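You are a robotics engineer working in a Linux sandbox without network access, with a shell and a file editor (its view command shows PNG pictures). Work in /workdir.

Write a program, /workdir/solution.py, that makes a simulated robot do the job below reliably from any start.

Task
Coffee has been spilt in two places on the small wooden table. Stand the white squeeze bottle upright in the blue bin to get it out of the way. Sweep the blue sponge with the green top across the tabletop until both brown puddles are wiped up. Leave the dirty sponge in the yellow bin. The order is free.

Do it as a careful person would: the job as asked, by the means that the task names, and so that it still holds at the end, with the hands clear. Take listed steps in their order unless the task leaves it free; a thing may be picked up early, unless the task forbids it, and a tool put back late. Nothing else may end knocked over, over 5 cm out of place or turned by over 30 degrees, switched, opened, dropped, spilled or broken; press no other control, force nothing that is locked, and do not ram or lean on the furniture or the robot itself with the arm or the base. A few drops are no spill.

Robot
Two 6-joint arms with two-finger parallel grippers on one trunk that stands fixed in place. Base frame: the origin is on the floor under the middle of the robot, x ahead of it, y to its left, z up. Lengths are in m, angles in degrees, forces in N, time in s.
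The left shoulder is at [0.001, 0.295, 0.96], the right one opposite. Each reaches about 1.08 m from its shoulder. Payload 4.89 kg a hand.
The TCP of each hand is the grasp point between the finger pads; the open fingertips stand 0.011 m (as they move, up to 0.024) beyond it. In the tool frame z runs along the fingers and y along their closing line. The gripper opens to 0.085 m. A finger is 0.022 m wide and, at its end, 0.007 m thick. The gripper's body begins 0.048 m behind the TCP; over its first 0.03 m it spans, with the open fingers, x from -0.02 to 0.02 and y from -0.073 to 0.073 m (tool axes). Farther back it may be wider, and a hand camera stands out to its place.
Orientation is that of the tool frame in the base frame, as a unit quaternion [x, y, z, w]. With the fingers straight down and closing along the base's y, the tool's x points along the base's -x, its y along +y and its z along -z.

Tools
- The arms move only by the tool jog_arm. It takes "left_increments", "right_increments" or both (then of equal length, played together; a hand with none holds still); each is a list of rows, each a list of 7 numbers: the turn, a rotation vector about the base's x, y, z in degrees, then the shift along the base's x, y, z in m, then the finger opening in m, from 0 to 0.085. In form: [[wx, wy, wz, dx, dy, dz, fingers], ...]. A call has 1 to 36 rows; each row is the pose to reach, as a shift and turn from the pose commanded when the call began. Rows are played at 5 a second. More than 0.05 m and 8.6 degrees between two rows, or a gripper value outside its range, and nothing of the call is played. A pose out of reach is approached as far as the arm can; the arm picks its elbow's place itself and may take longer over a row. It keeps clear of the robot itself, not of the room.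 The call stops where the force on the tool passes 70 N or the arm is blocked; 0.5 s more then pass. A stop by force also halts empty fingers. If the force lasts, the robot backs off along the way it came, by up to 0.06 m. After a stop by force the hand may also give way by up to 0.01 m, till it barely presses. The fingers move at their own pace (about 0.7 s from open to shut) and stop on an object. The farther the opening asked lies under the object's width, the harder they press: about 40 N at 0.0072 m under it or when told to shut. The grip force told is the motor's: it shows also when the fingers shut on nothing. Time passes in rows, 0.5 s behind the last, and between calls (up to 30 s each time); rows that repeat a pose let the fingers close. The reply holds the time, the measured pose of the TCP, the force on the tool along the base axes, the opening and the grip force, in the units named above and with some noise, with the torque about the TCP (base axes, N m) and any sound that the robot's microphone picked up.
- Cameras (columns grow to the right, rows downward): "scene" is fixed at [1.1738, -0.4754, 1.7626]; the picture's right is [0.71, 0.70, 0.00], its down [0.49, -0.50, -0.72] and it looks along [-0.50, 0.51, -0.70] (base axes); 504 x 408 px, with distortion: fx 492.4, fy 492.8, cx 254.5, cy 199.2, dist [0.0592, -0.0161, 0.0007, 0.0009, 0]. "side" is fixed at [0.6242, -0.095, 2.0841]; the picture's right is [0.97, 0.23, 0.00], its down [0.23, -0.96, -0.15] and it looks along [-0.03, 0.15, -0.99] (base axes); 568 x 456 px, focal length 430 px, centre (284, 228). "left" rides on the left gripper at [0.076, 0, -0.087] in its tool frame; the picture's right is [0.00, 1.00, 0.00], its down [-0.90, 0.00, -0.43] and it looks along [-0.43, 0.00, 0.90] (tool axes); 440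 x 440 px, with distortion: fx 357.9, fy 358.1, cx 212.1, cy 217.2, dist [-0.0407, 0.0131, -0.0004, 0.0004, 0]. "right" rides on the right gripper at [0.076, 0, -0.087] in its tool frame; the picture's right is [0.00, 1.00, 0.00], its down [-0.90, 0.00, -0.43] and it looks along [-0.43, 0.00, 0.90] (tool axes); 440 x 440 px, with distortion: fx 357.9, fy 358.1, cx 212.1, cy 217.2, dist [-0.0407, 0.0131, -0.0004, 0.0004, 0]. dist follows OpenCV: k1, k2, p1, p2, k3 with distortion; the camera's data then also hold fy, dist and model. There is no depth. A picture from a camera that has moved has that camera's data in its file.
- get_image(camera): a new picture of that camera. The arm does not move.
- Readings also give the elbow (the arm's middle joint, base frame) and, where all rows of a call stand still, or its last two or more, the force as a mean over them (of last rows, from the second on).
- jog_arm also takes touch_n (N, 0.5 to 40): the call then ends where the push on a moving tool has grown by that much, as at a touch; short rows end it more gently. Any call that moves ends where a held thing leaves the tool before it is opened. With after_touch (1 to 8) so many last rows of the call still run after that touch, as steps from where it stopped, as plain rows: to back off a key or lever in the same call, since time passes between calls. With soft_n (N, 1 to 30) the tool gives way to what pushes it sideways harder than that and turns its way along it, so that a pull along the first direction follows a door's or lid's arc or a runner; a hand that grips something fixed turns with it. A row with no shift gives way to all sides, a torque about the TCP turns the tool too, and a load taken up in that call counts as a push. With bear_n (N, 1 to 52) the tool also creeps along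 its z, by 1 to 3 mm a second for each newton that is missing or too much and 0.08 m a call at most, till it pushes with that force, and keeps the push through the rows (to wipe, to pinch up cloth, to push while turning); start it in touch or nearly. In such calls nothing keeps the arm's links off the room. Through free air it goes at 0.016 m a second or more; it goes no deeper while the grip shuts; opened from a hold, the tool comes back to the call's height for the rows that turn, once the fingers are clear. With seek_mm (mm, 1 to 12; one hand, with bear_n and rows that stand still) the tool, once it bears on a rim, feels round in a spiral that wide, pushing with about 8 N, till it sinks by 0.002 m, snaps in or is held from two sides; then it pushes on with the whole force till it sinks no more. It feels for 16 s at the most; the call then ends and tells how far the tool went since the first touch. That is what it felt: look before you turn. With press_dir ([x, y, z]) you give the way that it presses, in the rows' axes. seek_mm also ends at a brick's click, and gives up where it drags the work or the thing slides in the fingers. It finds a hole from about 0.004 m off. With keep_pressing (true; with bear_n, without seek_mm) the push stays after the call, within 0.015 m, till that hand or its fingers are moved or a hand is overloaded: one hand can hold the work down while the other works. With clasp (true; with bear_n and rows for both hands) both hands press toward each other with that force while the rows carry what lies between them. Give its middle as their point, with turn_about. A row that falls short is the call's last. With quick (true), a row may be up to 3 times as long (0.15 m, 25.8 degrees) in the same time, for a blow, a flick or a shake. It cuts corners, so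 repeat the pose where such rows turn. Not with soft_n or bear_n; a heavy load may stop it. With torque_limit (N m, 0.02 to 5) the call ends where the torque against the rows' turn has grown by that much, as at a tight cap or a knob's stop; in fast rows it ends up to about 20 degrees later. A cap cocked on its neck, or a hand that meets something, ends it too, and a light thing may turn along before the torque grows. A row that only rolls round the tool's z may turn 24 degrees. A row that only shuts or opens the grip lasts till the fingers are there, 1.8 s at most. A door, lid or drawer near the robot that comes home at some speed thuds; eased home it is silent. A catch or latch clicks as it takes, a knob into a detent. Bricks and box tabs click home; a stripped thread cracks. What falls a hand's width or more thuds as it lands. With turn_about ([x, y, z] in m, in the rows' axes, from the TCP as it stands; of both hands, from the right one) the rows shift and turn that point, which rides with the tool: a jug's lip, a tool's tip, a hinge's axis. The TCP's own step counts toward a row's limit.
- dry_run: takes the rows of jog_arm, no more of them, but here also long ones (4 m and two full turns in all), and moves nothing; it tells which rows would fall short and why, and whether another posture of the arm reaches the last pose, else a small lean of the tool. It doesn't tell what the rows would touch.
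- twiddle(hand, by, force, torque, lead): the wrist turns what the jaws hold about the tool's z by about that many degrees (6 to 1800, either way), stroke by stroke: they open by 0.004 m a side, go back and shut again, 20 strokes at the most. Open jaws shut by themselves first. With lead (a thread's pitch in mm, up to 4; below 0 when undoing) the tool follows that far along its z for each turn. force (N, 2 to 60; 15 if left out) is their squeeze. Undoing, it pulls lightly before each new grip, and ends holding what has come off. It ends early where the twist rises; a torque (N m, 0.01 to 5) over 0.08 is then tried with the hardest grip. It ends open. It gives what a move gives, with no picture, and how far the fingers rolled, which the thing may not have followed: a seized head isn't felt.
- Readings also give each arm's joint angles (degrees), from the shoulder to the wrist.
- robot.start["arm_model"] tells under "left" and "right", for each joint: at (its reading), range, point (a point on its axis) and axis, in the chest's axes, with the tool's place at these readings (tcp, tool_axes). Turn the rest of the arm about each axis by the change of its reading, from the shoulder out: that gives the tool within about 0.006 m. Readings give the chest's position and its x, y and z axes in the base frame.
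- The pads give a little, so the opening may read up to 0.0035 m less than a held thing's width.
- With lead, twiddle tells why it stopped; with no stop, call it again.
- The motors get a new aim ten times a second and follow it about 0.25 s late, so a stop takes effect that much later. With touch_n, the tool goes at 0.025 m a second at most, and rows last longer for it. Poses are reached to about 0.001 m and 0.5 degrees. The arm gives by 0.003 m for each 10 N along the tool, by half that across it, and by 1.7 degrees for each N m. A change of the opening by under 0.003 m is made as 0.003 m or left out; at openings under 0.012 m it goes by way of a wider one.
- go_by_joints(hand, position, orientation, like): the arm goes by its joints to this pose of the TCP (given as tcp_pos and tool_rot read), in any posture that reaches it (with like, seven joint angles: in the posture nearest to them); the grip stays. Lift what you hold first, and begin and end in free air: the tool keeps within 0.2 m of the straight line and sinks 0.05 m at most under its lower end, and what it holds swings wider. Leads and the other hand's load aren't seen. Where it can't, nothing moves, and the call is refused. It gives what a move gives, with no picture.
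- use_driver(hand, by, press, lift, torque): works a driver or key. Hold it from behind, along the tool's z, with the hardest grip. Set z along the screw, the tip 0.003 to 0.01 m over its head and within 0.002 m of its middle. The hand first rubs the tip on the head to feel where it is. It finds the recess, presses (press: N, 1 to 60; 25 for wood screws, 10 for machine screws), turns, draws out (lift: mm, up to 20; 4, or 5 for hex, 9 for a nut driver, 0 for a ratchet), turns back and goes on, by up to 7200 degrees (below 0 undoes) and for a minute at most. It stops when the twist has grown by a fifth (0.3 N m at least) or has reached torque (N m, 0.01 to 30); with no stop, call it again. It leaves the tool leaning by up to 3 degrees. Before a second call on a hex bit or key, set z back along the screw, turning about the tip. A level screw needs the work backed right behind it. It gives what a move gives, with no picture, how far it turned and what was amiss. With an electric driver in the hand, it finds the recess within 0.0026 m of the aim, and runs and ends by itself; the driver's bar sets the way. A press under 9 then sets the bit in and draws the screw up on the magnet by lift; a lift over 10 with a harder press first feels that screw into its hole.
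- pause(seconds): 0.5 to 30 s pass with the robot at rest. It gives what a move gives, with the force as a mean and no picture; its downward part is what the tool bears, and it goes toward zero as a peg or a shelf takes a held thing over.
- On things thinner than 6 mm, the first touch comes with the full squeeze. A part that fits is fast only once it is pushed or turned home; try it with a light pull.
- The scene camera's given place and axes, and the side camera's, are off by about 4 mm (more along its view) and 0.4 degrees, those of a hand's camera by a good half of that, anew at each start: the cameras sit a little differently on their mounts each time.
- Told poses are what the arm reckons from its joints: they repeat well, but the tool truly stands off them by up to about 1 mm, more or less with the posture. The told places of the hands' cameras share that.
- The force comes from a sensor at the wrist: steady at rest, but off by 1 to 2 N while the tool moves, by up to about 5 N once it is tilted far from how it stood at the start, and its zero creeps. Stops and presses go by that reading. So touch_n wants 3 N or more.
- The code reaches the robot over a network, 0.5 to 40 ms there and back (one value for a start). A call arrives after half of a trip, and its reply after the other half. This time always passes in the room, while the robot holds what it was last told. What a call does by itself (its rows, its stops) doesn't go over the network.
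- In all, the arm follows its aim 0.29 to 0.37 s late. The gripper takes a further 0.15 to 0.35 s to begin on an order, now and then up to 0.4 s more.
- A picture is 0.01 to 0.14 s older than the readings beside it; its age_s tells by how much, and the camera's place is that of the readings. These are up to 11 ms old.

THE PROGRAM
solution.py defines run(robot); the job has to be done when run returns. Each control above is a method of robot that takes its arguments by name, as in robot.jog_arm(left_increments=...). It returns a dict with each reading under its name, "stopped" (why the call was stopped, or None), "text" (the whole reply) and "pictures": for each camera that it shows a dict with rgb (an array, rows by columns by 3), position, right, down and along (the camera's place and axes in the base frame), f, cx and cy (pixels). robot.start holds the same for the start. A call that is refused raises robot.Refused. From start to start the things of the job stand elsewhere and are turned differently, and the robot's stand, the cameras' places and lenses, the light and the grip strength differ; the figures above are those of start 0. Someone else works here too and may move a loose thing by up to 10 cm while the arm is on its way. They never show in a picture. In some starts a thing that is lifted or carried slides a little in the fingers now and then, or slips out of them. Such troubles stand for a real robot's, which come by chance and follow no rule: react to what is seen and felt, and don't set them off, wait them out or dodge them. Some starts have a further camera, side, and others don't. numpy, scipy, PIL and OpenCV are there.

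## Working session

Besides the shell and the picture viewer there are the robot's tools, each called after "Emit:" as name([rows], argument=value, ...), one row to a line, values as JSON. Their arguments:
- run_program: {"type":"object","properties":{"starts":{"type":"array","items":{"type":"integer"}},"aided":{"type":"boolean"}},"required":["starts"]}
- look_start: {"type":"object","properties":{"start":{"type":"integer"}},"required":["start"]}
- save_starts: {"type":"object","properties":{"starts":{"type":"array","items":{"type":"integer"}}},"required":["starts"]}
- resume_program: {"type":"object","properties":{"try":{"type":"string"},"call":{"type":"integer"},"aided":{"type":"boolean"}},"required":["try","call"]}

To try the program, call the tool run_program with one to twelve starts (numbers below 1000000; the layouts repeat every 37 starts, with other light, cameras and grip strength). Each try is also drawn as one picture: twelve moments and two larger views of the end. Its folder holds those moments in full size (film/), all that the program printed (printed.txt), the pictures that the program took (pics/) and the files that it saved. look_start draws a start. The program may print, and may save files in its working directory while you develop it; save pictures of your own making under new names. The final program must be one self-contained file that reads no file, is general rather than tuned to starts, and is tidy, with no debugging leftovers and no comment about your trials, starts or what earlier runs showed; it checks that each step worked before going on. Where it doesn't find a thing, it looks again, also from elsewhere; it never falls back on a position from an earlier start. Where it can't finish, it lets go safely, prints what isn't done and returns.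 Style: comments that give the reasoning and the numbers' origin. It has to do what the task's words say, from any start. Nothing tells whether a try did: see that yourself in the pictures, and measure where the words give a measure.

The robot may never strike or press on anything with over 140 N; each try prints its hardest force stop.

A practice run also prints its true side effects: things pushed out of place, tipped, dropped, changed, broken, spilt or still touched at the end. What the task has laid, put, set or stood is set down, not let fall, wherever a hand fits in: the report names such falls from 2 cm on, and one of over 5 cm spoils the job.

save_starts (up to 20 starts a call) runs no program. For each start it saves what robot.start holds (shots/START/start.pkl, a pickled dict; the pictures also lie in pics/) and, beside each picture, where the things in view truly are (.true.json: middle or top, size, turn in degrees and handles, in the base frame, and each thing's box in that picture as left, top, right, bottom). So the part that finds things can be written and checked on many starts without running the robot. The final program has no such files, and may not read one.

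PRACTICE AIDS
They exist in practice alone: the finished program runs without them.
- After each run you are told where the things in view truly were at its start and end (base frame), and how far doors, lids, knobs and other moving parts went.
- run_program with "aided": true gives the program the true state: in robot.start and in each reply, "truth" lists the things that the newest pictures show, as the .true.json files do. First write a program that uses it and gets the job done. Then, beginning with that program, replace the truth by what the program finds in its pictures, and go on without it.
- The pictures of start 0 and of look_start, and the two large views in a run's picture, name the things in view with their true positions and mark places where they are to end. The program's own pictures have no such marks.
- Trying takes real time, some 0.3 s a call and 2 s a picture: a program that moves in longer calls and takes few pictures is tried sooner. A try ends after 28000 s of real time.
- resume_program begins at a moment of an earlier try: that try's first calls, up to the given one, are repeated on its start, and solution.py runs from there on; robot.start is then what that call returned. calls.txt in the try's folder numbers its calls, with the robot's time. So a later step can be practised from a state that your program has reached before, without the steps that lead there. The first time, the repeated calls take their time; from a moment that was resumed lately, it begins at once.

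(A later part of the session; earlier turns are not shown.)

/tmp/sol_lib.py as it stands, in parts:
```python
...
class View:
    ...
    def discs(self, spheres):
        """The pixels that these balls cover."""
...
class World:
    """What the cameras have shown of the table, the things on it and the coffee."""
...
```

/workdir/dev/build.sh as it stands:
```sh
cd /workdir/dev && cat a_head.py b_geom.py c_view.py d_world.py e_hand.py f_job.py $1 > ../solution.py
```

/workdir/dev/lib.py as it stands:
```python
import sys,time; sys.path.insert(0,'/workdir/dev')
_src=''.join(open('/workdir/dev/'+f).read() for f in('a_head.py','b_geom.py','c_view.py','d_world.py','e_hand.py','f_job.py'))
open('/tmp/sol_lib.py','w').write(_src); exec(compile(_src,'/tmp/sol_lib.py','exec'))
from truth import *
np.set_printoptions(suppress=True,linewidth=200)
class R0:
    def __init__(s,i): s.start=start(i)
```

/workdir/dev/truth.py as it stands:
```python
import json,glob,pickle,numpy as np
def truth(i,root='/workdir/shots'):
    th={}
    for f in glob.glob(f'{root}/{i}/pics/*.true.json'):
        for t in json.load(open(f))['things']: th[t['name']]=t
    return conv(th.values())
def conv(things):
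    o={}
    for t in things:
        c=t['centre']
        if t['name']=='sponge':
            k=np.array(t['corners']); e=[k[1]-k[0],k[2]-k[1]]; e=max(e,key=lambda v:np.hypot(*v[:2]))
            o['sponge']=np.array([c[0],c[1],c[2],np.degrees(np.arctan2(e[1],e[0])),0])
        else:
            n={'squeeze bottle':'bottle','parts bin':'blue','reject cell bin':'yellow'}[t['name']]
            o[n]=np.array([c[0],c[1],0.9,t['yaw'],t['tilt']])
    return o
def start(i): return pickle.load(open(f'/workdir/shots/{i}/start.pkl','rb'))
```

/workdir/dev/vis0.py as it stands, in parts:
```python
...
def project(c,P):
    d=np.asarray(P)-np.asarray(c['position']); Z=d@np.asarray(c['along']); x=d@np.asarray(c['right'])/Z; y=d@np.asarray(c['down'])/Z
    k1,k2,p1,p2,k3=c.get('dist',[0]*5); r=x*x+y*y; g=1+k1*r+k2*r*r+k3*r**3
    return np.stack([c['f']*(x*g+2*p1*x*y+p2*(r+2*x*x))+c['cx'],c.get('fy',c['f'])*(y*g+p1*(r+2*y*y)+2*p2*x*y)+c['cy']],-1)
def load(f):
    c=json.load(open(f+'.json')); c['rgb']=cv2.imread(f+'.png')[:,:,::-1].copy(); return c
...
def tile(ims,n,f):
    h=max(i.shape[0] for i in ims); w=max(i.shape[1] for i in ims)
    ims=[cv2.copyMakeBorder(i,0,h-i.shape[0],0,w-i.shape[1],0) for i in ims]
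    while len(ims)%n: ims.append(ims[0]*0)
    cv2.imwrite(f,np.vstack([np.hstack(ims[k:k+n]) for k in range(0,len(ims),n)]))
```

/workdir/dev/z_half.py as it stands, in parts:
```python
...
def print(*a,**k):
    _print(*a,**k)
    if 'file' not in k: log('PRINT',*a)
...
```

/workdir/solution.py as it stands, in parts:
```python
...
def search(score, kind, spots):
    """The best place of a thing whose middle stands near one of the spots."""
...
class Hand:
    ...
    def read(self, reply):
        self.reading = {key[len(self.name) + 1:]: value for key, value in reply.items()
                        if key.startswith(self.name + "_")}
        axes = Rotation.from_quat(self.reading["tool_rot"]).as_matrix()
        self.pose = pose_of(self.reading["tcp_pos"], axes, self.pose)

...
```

View /workdir/dev/v.png

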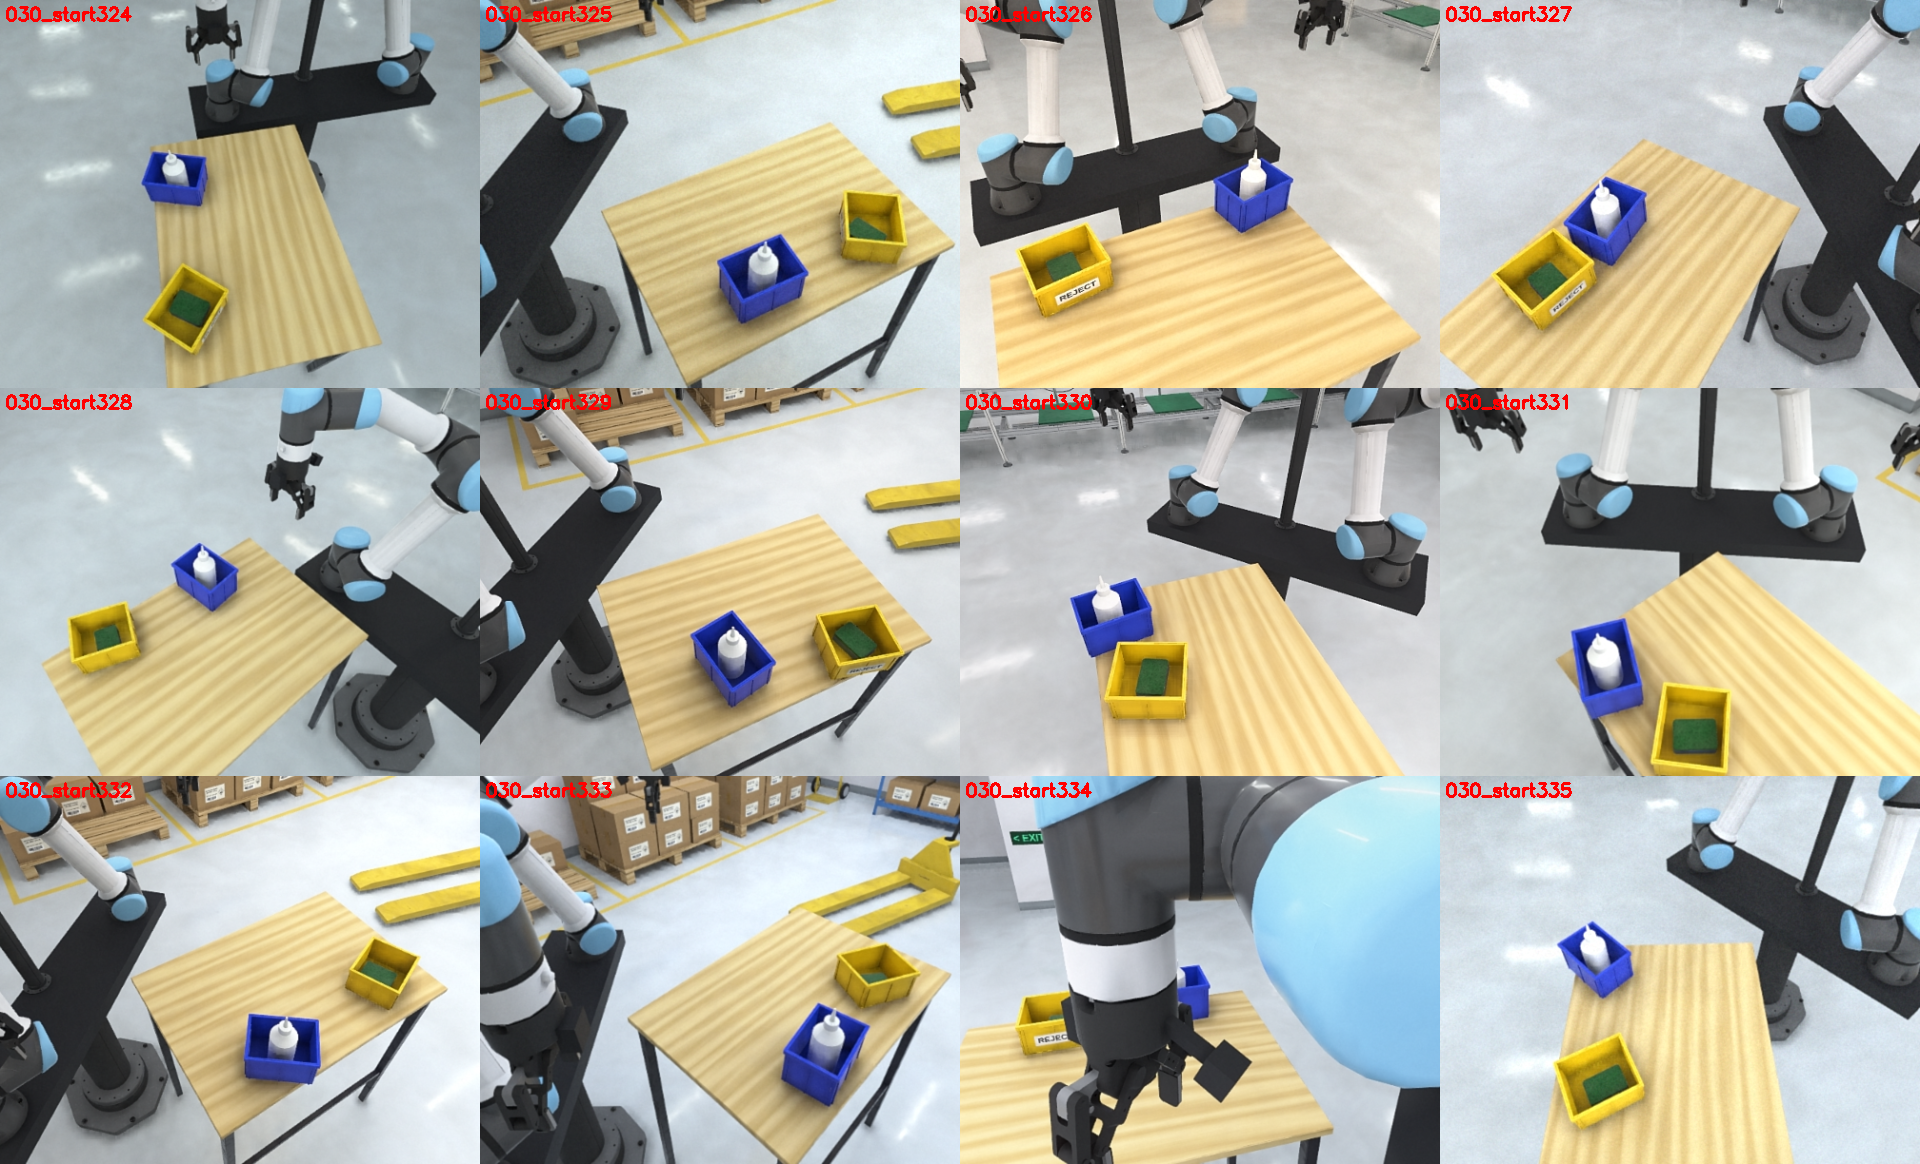

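```bash
cd /workdir/dev && cat > t_park.py <<'EOF'
from lib import *
import os,json
from vis0 import tile
out=[]
for i in sorted(int(x) for x in os.listdir('/workdir/shots') if x.isdigit()):
    r=R0(i); w=World(r); v=w.views['scene']; px=v.project(w.cells[::8,::8].reshape(-1,3))[0].astype(int)
    ok=((px>=0)&(px<v.shape[::-1])).all(1); px=px[ok]; f=[]
    for h in w.hands:
        f.append(round(float(v.discs(h.parked_bulk)[px[:,1],px[:,0]].mean()),2))
    out.append((max(f),i,f,v.position.round(2).tolist(),round(ok.mean(),2)))
for o in sorted(out)[::-1][:10]: print(o)
print(json.load(open('/workdir/runs/030_start334/pics/000_scene.json'))['position'])
P=np.array([o[3] for o in out]); print(P.min(0),P.max(0))
EOF
OMP_NUM_THREADS=1 python t_park.py; ls ../runs/030_start334/film; python - <<'EOF'
import cv2,glob,sys
sys.path.insert(0,'/workdir/dev')
from vis0 import tile
d='/workdir/runs/030_start334/'
f=sorted(glob.glob(d+'film/*'))
ims=[cv2.resize(cv2.imread(x),(480,388)) for x in [d+'pics/000_scene.png',d+'pics/000_side.png']+f[-2:]]
tile(ims,4,'/workdir/dev/v.png')
EOF
```

```text
(0.01, 217, [0.0, 0.01], [1.03, 0.21, 1.69], np.float64(0.97))
(0.01, 32, [0.0, 0.01], [1.29, 0.36, 1.89], np.float64(0.96))
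(0.01, 28, [0.0, 0.01], [1.34, -0.34, 1.7], np.float64(0.98))
(0.0, 239, [0.0, 0.0], [1.04, -0.44, 1.87], np.float64(1.0))
(0.0, 238, [0.0, 0.0], [1.23, 0.68, 1.57], np.float64(0.95))
(0.0, 237, [0.0, 0.0], [0.59, 0.5, 1.83], np.float64(0.88))
(0.0, 236, [0.0, 0.0], [0.79, -0.57, 1.69], np.float64(1.0))
(0.0, 235, [0.0, 0.0], [0.77, -0.69, 1.62], np.float64(1.0))
(0.0, 234, [0.0, 0.0], [1.2, 0.02, 1.89], np.float64(0.92))
(0.0, 233, [0.0, 0.0], [0.99, 0.6, 1.84], np.float64(0.96))
[0.1814, 0.6615, 1.5683]
[ 0.59 -0.79  1.54] [1.34 1.08 2.12]
00_0s.png
01_31s.png
02_51s.png
03_74s.png
04_98s.png
05_129s.png
06_146s.png
07_169s.png
08_187s.png
09_210s.png
10_215s.png
11_223s.png
```

View /workdir/dev/v.png

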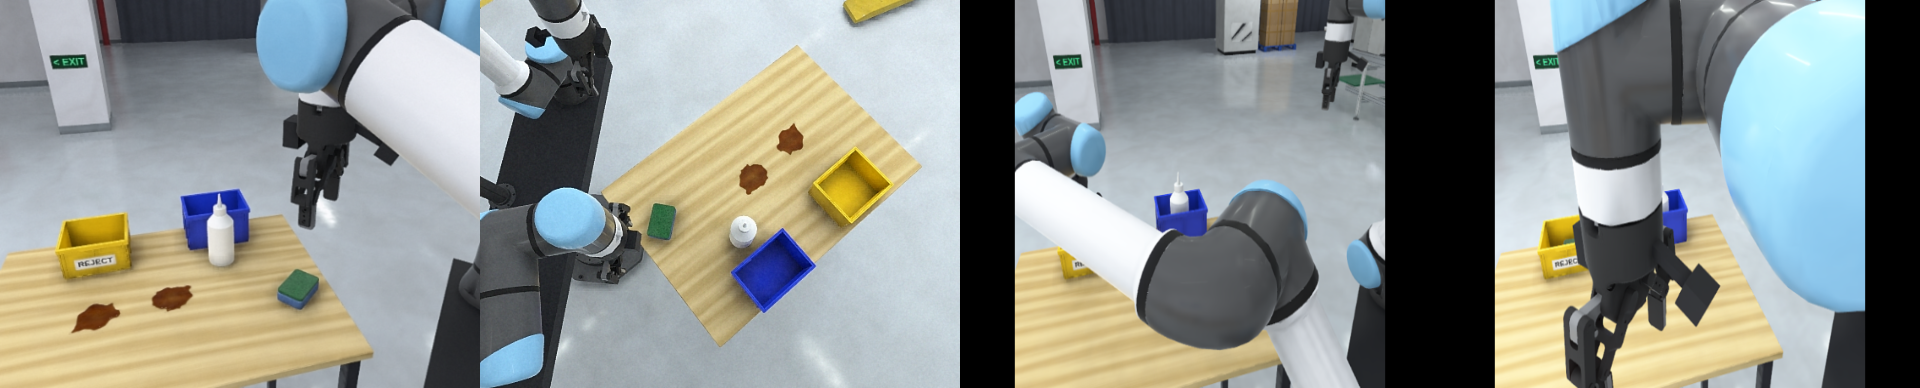

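```bash
cd /workdir/dev && grep -E "LOOK" ../runs/030_start334/log.txt | grep -E "\{" | cut -c1-260; python - <<'EOF'
import cv2,glob,sys
sys.path.insert(0,'/workdir/dev')
from vis0 import tile
d='/workdir/runs/030_start334/'
f=sorted(glob.glob(d+'pics/*_left.png')); s=sorted(glob.glob(d+'pics/*_scene.png'))
print(len(f),len(s))
ims=[cv2.resize(cv2.imread(x),(400,340)) for x in f[-4:]+s[2::len(s)//8][:8]]
tile(ims,4,'/workdir/dev/v.png')
EOF
```

```text
   0.0 #0 LOOK scrile {'sponge': '[0.461, -0.058, 0.916, 84.488, 0.0]', 'bottle': '[0.69, -0.078, 0.9, 0.0, 0.0]', 'blue': '[0.774, -0.169, 0.9, 45.412, 0.0]', 'table': '[0.745, 0.103, 0.9, 44.888, 0.0]', 'yellow': '[0.981, 0.082, 0.9, 46.988, 0.0]'} ERR{'spon
  12.4 #9 LOOK scri {'bottle': '[0.692, -0.075, 0.9, 0.0, 0.0]', 'blue': '[0.774, -0.168, 0.9, 45.112, 0.0]'} ERR{'bottle': (2, 0.0), 'blue': (2, 0.1)} unseen [] coffee 1805 (0.4)
  23.0 #19 LOOK scri {'yellow': '[0.986, 0.088, 0.9, 46.988, 0.0]', 'bottle': '[0.694, -0.072, 0.9, 0.0, 0.0]', 'blue': '[0.777, -0.166, 0.9, 45.112, 0.0]'} ERR{'yellow': (5, 1.0), 'bottle': (4, 0.0), 'blue': (3, 0.1)} unseen [] coffee 1805 (0.4)
  32.8 #26 LOOK scri {'bottle': None, 'blue': '[0.777, -0.165, 0.9, 44.812, 0.0]'} ERR{'blue': (3, -0.2)} unseen [] coffee 1805 (0.4)
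  34.9 #30 LOOK scri {'blue': '[0.777, -0.165, 0.9, 44.512, 0.0]'} ERR{'blue': (3, -0.5)} unseen [] coffee 1805 (0.4)
  36.8 #34 LOOK scri {'blue': '[0.777, -0.166, 0.9, 44.812, 0.0]'} ERR{'blue': (3, -0.2)} unseen [] coffee 1805 (0.4)
  51.2 #46 LOOK scri {'bottle': '[0.783, -0.165, 0.9, 319.97, 0.0]', 'blue': '[0.777, -0.165, 0.9, 44.812, 0.0]'} ERR{'bottle': (8, 0.0), 'blue': (3, -0.2)} unseen [] coffee 1805 (0.5)
  71.3 #67 LOOK scle {'yellow': '[0.983, 0.086, 0.9, 45.787, 0.0]'} ERR{'yellow': (1, -0.2)} unseen ['sponge'] coffee 1860 (0.3)
  82.6 #81 LOOK scle {'sponge': '[0.462, -0.055, 0.916, 85.688, 0.0]'} ERR{'sponge': (2, 0.2)} unseen ['bottle'] coffee 1829 (0.3)
  92.5 #88 LOOK scle {'sponge': None}  unseen [] coffee 1829 (0.2)
 210.2 #177 LOOK scle {'yellow': '[0.984, 0.085, 0.9, 45.787, 0.0]', 'sponge': '[0.975, 0.085, 0.916, 309.705, 0.0]'} ERR{'yellow': (1, -0.2), 'sponge': (1, 0.1)} unseen [] coffee 0 (0.3)
10 55
```

View /workdir/dev/v.png

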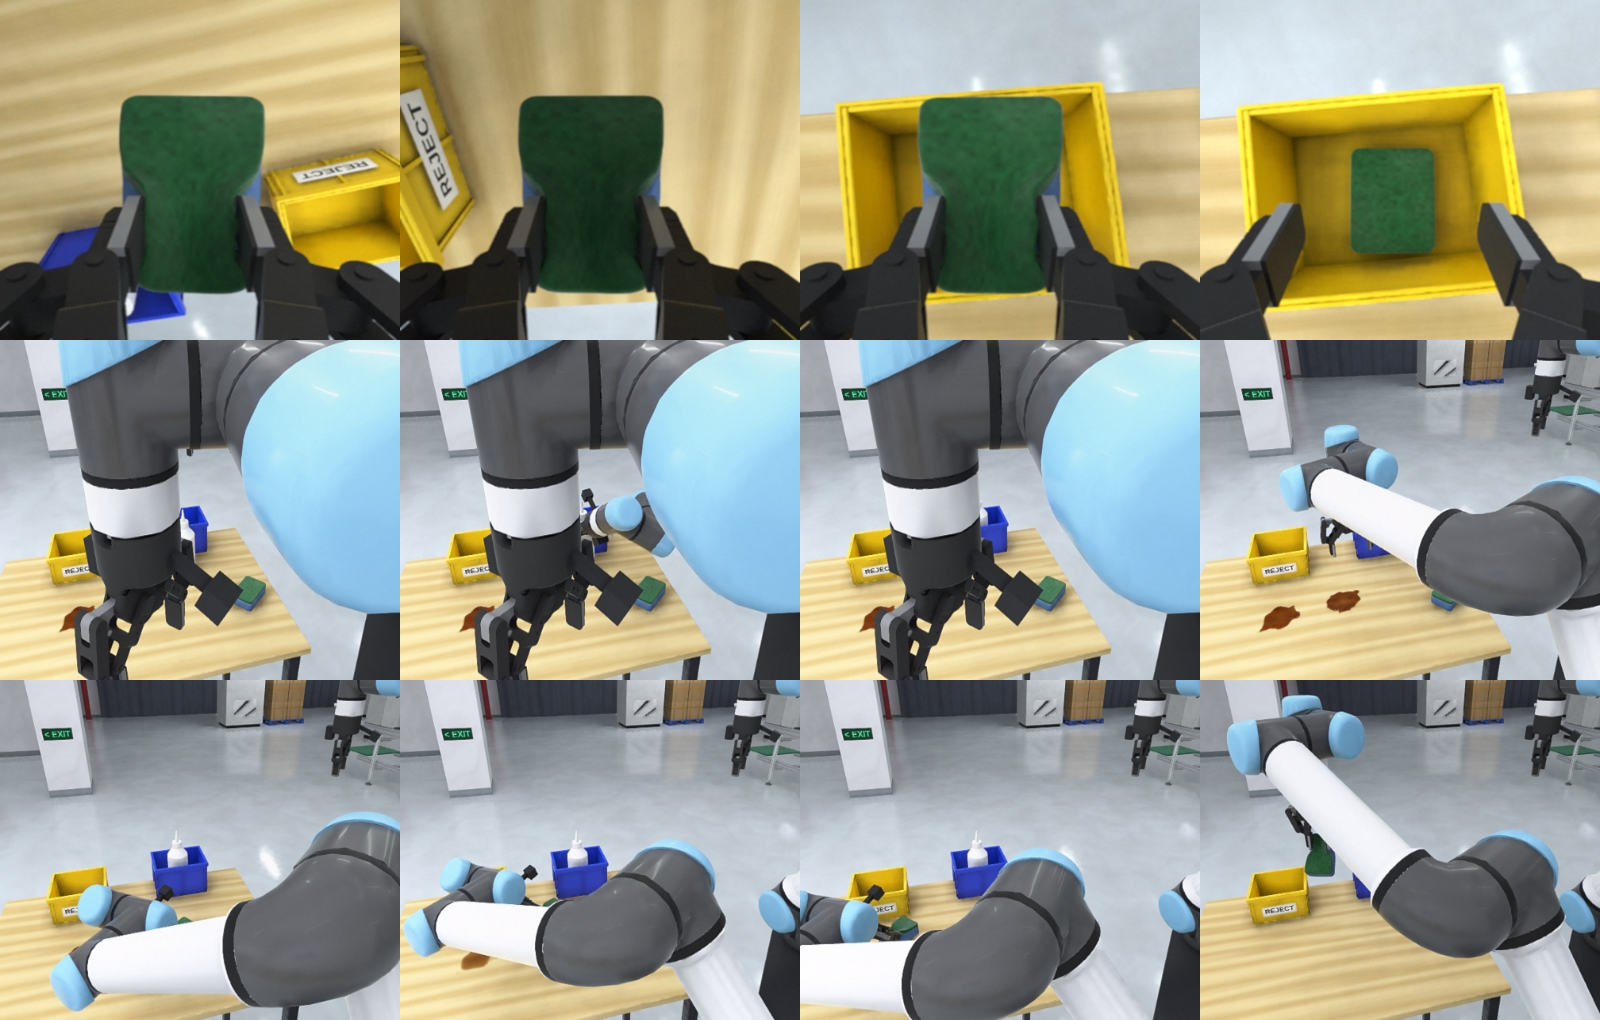

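```bash
cd /workdir; for d in runs/028_start302 runs/028_start304 runs/028_start311 runs/030_start326 runs/030_start328 runs/030_start329; do echo "== $d"; awk '/persist look_closely/{exit} {print}' $d/log.txt | grep -E "TRUE bottle|seat|TROUBLE|feel_to" | sed -E 's/feel_to [a-z]+ \[[^]]*\] /feel /; s/ #[0-9]+ +/ /; s/TRUE bottle/B/; s/TROUBLE the bottle has slid in the fingers/SLID/; s/, [-0-9.]+, [-0-9.]+, [-0-9.]+\] \(.*/]/' | tr -s ' ' | tr '\n' ';' | cut -c1-1500; echo; done
```

```text
== runs/028_start302
 0.0 B [0.698, -0.036, 1.0] 25.0 0; 29.5 feel -> False [0.698, -0.03, 1.012]; 31.7 B [0.701, -0.035, 1.0] 26.0 0; 33.6 seat bottle 0.319 49424; 33.6 SLID; 35.6 seat bottle 0.319 49424; 36.7 feel -> True [0.698, -0.03, 1.041]; 41.6 B [0.703, -0.036, 1.0] 24.0 0; 56.0 feel -> False [0.703, -0.03, 1.012]; 58.3 B [0.705, -0.035, 1.0] 25.0 0; 60.4 B [0.706, -0.035, 1.03] 25.0 1; 60.4 seat bottle 0.0 49941; 60.4 seat bottle 0.0 49941; 62.2 B [0.751, -0.009, 1.03] 25.0 1; 62.2 seat bottle 0.006 49941; 62.2 seat bottle 0.006 49941; 64.9 B [0.842, -0.087, 1.164] 23.0 0; 64.9 seat bottle 0.0 49941; 71.4 feel -> True [0.84, -0.082, 1.019]; 76.3 B [0.843, -0.087, 1.004] 19.0 0;

== runs/028_start304
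 0.0 B [0.595, 0.004, 1.0] 80.0 0; 29.6 feel -> False [0.592, -0.002, 1.012]; 33.7 B [0.595, 0.006, 1.029] 81.0 0; 33.7 seat bottle 0.003 45577; 33.7 seat bottle 0.003 45577; 36.5 B [0.616, -0.028, 1.003] 86.0 6; 36.5 seat bottle 0.339 45577; 36.5 SLID; 38.3 seat bottle 0.339 45577; 39.4 feel -> True [0.608, -0.053, 1.043]; 44.4 B [0.607, -0.026, 1.0] 91.0 0; 60.7 feel -> False [0.602, -0.032, 1.012]; 64.8 B [0.605, -0.024, 1.03] 92.0 0; 64.8 seat bottle 0.003 47208; 64.8 seat bottle 0.003 47208; 66.8 B [0.626, -0.084, 1.031] 87.0 0; 66.8 seat bottle 0.0 47208; 68.7 B [0.652, -0.135, 1.003] 87.0 6; 68.7 seat bottle 0.358 47208; 68.7 SLID; 70.5 seat bottle 0.358 47208; 71.5 feel -> True [0.642, -0.152, 1.043]; 76.8 B [0.644, -0.13, 1.0] 95.0 0; 92.1 feel -> False [0.637, -0.133, 1.012]; 96.2 B [0.643, -0.129, 1.029] 95.0 0; 96.2 seat bottle 0.001 46145; 96.2 seat bottle 0.001 46145; 98.3 B [0.647, -0.146, 1.029] 115.0 0; 98.3 seat bottle 0.003 46145; 98.3 seat bottle 0.003 46145; 101.1 B [0.753, -0.236, 1.164] 115.0 0; 101.1 seat bottle 0.008 46145; 107.7 feel -> True [0.75, -0.242, 1.017]; 112.7 B [0.754, -0.236, 1.004] 115.0 0;

== runs/028_start311
 0.0 B [0.572, 0.128, 1.0] -97.0 0; 29.5 feel -> False [0.571, 0.12, 1.012]; 31.6 B [0.575, 0.127, 1.0] -98.0 0; 33.5 B [0.574, 0.128, 1.007] -98.0 1; 33.5 seat bottle 0.274 45461; 33.5 SLID; 35.5 seat bottle 0.274 45461; 37.0 feel -> True [0.57, 0.121, 1.035]; 42.1 B [0.573, 0.129, 1.0] -98.0 0; 60.8 feel -> False [0.572, 0.121, 1.012]; 63.1 B [0.576, 0.129, 1.0] -99.0 0; 65.0 B [0.576, 0.129, 1.029] -99.0 0; 65.0 seat bottle 0.001 46139; 65.0 seat bottle 0.001 46139; 67.2 B [0.638, 0.101, 1.03] -107.0 0; 67.2 seat bottle 0.005 46139; 69.0 B [0.699, 0.075, 1.03] -116.0 0; 69.0 seat bottle 0.004 46139; 70.7 B [0.732, 0.04, 1.029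] -117.0 0; 70.7 seat bottle 0.005 46139; 72.4 B [0.765, 0.005, 1.03] -119.0 0; 72.4 seat bottle 0.005 46139; 72.4 seat bottle 0.005 46139; 75.5 B [0.855, -0.151, 1.165] -119.0 0; 75.5 seat bottle 0.004 46139; 82.2 feel -> True [0.849, -0.156, 1.017]; 87.3 B [0.855, -0.15, 1.004] -123.0 0;

== runs/030_start326
 0.0 B [0.833, 0.147, 1.0] -169.0 0; 35.6 feel -> False [0.828, 0.153, 1.012]; 37.9 B [0.835, 0.15, 1.0] -167.0 0; 40.1 B [0.834, 0.15, 1.013] -166.0 1; 40.1 seat bottle 0.15 48493; 40.1 SLID; 42.2 seat bottle 0.15 48493; 44.1 feel -> True [0.828, 0.152, 1.03]; 49.2 B [0.835, 0.152, 1.0] -166.0 0; 81.9 feel -> False [0.827, 0.148, 1.012]; 84.2 B [0.834, 0.154, 1.0] -166.0 0; 86.2 B [0.834, 0.155, 1.029] -166.0 0; 86.2 seat bottle 0.0 49769; 86.2 seat bottle 0.0 49769; 88.3 B [0.774, 0.165, 1.03] -176.0 0; 88.3 seat bottle 0.001 49769; 90.2 B [0.713, 0.175, 1.029] 174.0 0; 90.2 seat bottle 0.006 49769; 92.2 B [0.653, 0.185, 1.03] 165.0 0; 92.2 seat bottle 0.01 49769; 92.2 seat bottle 0.01 49769; 95.0 B [0.533, 0.186, 1.164] 164.0 0; 95.0 seat bottle 0.005 49769; 101.4 feel -> True [0.523, 0.184, 1.019]; 106.9 B [0.532, 0.186, 1.004] 156.0 0;

== runs/030_start328
 0.0 B [0.491, -0.353, 1.0] 100.0 0; 21.9 feel -> False [0.501, -0.353, 1.013]; 25.8 B [0.491, -0.353, 1.029] 100.0 0; 25.8 seat bottle 0.001 47426; 25.8 seat bottle 0.001 47426; 27.5 B [0.495, -0.401, 1.001] 101.0 2; 27.5 seat bottle 0.336 47426; 27.5 SLID; 29.2 seat bottle 0.336 47426; 30.2 feel -> True [0.504, -0.402, 1.042]; 35.4 B [0.495, -0.399, 1.0] 102.0 0; 50.1 feel -> False [0.506, -0.399, 1.012]; 54.2 B [0.494, -0.399, 1.031] 102.0 0; 54.2 seat bottle 0.001 48516; 54.2 seat bottle 0.001 48516; 56.0 B [0.496, -0.451, 1.031] 107.0 0; 56.0 seat bottle 0.001 48516; 57.6 B [0.495, -0.502, 1.03] 112.0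 1; 57.6 seat bottle 0.001 48516; 57.6 seat bottle 0.001 48516; 60.4 B [0.52, -0.64, 1.16] 111.0 0; 60.4 seat bottle 0.01 48516; 66.5 feel -> True [0.531, -0.638, 1.021]; 71.8 B [0.52, -0.639, 1.004] 111.0 0;

== runs/030_start329
 0.0 B [0.4, 0.036, 1.0] 22.0 0; 25.7 feel -> False [0.398, 0.028, 1.012]; 30.4 B [0.399, 0.036, 1.024] 23.0 0; 30.4 seat bottle 0.014 50841; 30.4 seat bottle 0.014 50841; 32.3 B [0.458, 0.01, 1.023] 18.0 0; 32.3 seat bottle 0.039 50841; 34.0 B [0.517, -0.017, 1.024] 13.0 0; 34.0 seat bottle 0.137 50841; 34.0 SLID; 35.8 seat bottle 0.137 50841; 38.4 feel -> True [0.514, -0.024, 1.019]; 43.4 B [0.517, -0.016, 1.0] 13.0 0; 59.1 feel -> False [0.515, -0.024, 1.012]; 62.8 B [0.518, -0.015, 1.029] 13.0 1; 62.8 seat bottle 0.001 49680; 62.8 seat bottle 0.001 49680; 64.6 B [0.576, -0.041, 1.0] 8.0 0; 64.6 seat bottle 0.397 49680; 64.6 SLID; 66.4 seat bottle 0.397 49680; 67.4 feel -> True [0.572, -0.05, 1.042]; 85.2 feel -> False [0.573, -0.05, 1.012]; 89.0 B [0.577, -0.04, 1.004] 10.0 1; 89.0 seat bottle 0.356 49627; 89.0 SLID; 91.0 seat bottle 0.356 49627; 92.1 feel -> True [0.573, -0.049, 1.038]; 97.2 B [0.578, -0.04, 1.0] 10.0 0; 110.4 feel -> False [0.575, -0.049, 1.012]; 114.5 B [0.577, -0.04, 1.03] 10.0 0; 114.5 seat bottle 0.001 49716; 114.5 seat bottle 0.001 49716; 116.4 B [0.633, -0.068, 1.03] 1.0 0; 116.4 seat bottle 0.0 49716; 116.4 seat bottle 0.0 49716; 119.1 B [0.74, -0.158, 1.158] 3.0 0; 119.1 seat bottle 0.112 49716; 125.1 feel -> True [0.736, -0.165, 1.023]; 129.9 B [0.74, -0.157, 1.004] 4.0 0;
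```

```bash
cd /workdir/dev && cat mock.py | cut -c1-220; sh build.sh; python - <<'EOF'
import ast,re,collections
src=open('/workdir/solution.py').read(); t=ast.parse(src)
names=collections.Counter(re.findall(r'[A-Za-z_]\w*',re.sub(r'#.*','',src)))
defs=set()
for n in ast.walk(t):
    if isinstance(n,(ast.FunctionDef,ast.ClassDef)): defs.add(n.name)
    if isinstance(n,ast.Name) and isinstance(n.ctx,ast.Store): defs.add(n.id)
    if isinstance(n,ast.Attribute) and isinstance(n.ctx,ast.Store): defs.add(n.attr)
    if isinstance(n,ast.alias): defs.add((n.asname or n.name))
print('once:',[d for d in defs if names[d]<2])
for f in ast.walk(t):
    if isinstance(f,ast.FunctionDef):
        st={n.id for n in ast.walk(f) if isinstance(n,ast.Name) and isinstance(n.ctx,ast.Store)}|{a.arg for a in f.args.args}
        ld={n.id for n in ast.walk(f) if isinstance(n,ast.Name) and isinstance(n.ctx,ast.Load)}
        u=st-ld-{'_','self'}
        if u: print(f.name,u)
print(len(src.split('\n')),max(map(len,src.split('\n'))))
print([l.strip() for l in src.split('\n') if re.search(r'(#|""").*\b(start|starts|trial|run|runs|tried|earlier|seen in|debug)\b',l)])
EOF
```

```text
"""offline: kinematic robot + truth instead of pictures (after the start)."""
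import sys,time,traceback; sys.path.insert(0,'/workdir/dev')
src=''.join(open('/workdir/dev/'+f).read() for f in('a_head.py','b_geom.py','c_view.py','d_world.py','e_hand.py','f_job.py'))
open('/tmp/sol_mock.py','w').write(src); exec(compile(src,'/tmp/sol_mock.py','exec'))
from truth import *
class Mock:
    class Refused(Exception): pass
    def __init__(s,i): s.start=start(i); s.r={k:v for k,v in s.start.items() if k.startswith(HANDS)}; s.t=0; s.calls=0; s.looks=0; s.low=1
    def jog_arm(s,touch_n=None,**k):
        (key,rows),=k.items(); h=key.split('_')[0]; rows=np.array(rows); s.calls+=1; s.t+=len(rows)*.2+.5
        assert len(rows)<=36
        p=np.array(s.r[h+'_tcp_pos']); R=Rotation.from_quat(s.r[h+'_tool_rot']); hand=s.w.hands[HANDS.index(h)]
        Rs=Rotation.from_rotvec(np.vstack([[0,0,0],rows[:,:3]]),degrees=True)
        assert np.degrees((Rs[1:]*Rs[:-1].inv()).magnitude()).max()<8.6 and np.linalg.norm(np.diff(np.vstack([[0,0,0],rows[:,3:6]]),axis=0),axis=1).max()<.05
        stop=None; r=rows[-1].copy()
        if touch_n and hand.load and hand.load_feel: r[5]+=hand.load_feel; stop='touch'
        s.r[h+'_tcp_pos']=p+r[3:6]; s.r[h+'_tool_rot']=(Rotation.from_rotvec(r[:3],degrees=True)*R).as_quat()
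        s.r[h+'_grip_force']=6 if r[6]<.06 else 0
        return dict(s.r,stopped=stop)
    def dry_run(s,**k): return {'text':'every row is in reach'}
    def pause(s,seconds): return dict(s.r,stopped=None)
def look(w,*hands):
    w.robot.looks+=bool(w.stale or hands); w.stale=False; w.seen=set(w.things)
    for h in hands:
        axes=tool_axes(h.pose); eye=h.pose[:3]+axes@h.eye; inner=(w.cells-eye)@axes@h.eye_axes.T
        m=(np.abs(inner[...,:2]/inner[...,2:])<.6).all(-1)&(inner[...,2]>0); d=np.linalg.norm(inner,axis=-1)
        w.seen_from[m]=np.minimum(w.seen_from[m],d[m])
World.look=look
_sweep=sweep
def sweep(hand,a,b,z):
    _sweep(hand,a,b,z); w=hand.world; f=level(a[3]); d=w.cells-a[:3]-hand.grip.back*f; u=d@f; v=d@level(a[3]+90)
    w.coffee[(abs(v)<.029)&(u>-.04)&(u<(b-a)[:3]@f+.045)]=False; w.robot.log.append(f's{a[3]:.0f}')
_feel=Hand.feel_to
def feel(h,g,**k):
    h.load_feel=.01 if sys._getframe(1).f_code.co_name=='lower' else 0; return _feel(h,g,**k)
Hand.feel_to=feel
def spy(name,fmt,obj=None):
    f=getattr(obj,name) if obj else globals()[name]
    def g(*a,**k):
        t=time.time(); r=f(*a,**k); t=time.time()-t; TM[name]=max(TM.get(name,0),round(t,1)); x=fmt(a,r)
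        if x: ROB.log.append(x)
        return r
    setattr(obj,name,g) if obj else globals().__setitem__(name,g)
TM={}
spy('plan_discard',lambda a,r:f'[drop {a[0].name[0]} {r[2]*1000:.0f}]')
spy('pick',lambda a,r:f'pick:{a[0].name[0]}:{a[1][:2]}:{a[2].lean}/{a[2].height}/h{a[0].pose[3]:.0f}',Hand)
spy('plan_strokes',lambda a,r:None if r[1]==1 else f'cov{r[1]:.2f}')
spy('plan_hop',lambda a,r:None); spy('plan_bottle',lambda a,r:None); spy('put_aside',lambda a,r:'aside')
spy('route',lambda a,r:(None if r is not None else 'NO'+a[2]),Hand); spy('look_at',lambda a,r:'L'+a[0].name[0],Hand)
_ti=Trouble.__init__
def ti(s,*a): _ti(s,*a); ROB.log.append(f'TROUBLE({a[0]})')
Trouble.__init__=ti
_init=World.__init__
def init(w,r):
    _init(w,r); r.w=w
    if JIT:
        rng=np.random.default_rng(JIT*100+r.i); name=rng.choice(['bottle','sponge','blue','yellow'])
        for _ in range(200):
            p=w.things[name].place.copy(); p[:3]+=rng.uniform(.04,.1)*level(rng.uniform(0,360)); p[3]+=rng.uniform(-20,20); t=KINDS[name](p)
            pts=np.concatenate([np.linspace(a,b,8) for a in t.corners()[::3] for b in t.corners()[::3]])
            if w.things['table'].room(t.at)>.05 and all(o.distance(pts).min()>.01 and (not isinstance(o,Bin) or o.room(pts).max()<0) for n,o in w.things.items() if n not in('table',name)) and (not isinstance(t,Bin) or t.
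                w.things[name]=t; r.log.append('moved:'+name); break
World.__init__=init
JIT=int(sys.argv[1])
for i in (map(int,sys.argv[2:]) if len(sys.argv)>2 else range(37)):
    ROB=Mock(i); ROB.i=i; ROB.log=[]; t=time.time(); print(i,end=': ')
    try: run(ROB)
    except Exception: traceback.print_exc(limit=-3,file=sys.stdout)
    print(f'   {ROB.t:.0f}s {ROB.calls}c {ROB.looks}l cpu{time.time()-t:.0f}',' '.join(ROB.log),flush=True)
print(TM)
once: ['run', '__missing__']
rest_height {'pitch'}
rest_height {'pitch'}
1604 100
['"""The best place near by; the almost square yellow bin is also tried a quarter turn round."""', '"""Whether a thing was last seen in its bin, and the bottle upright."""']
```

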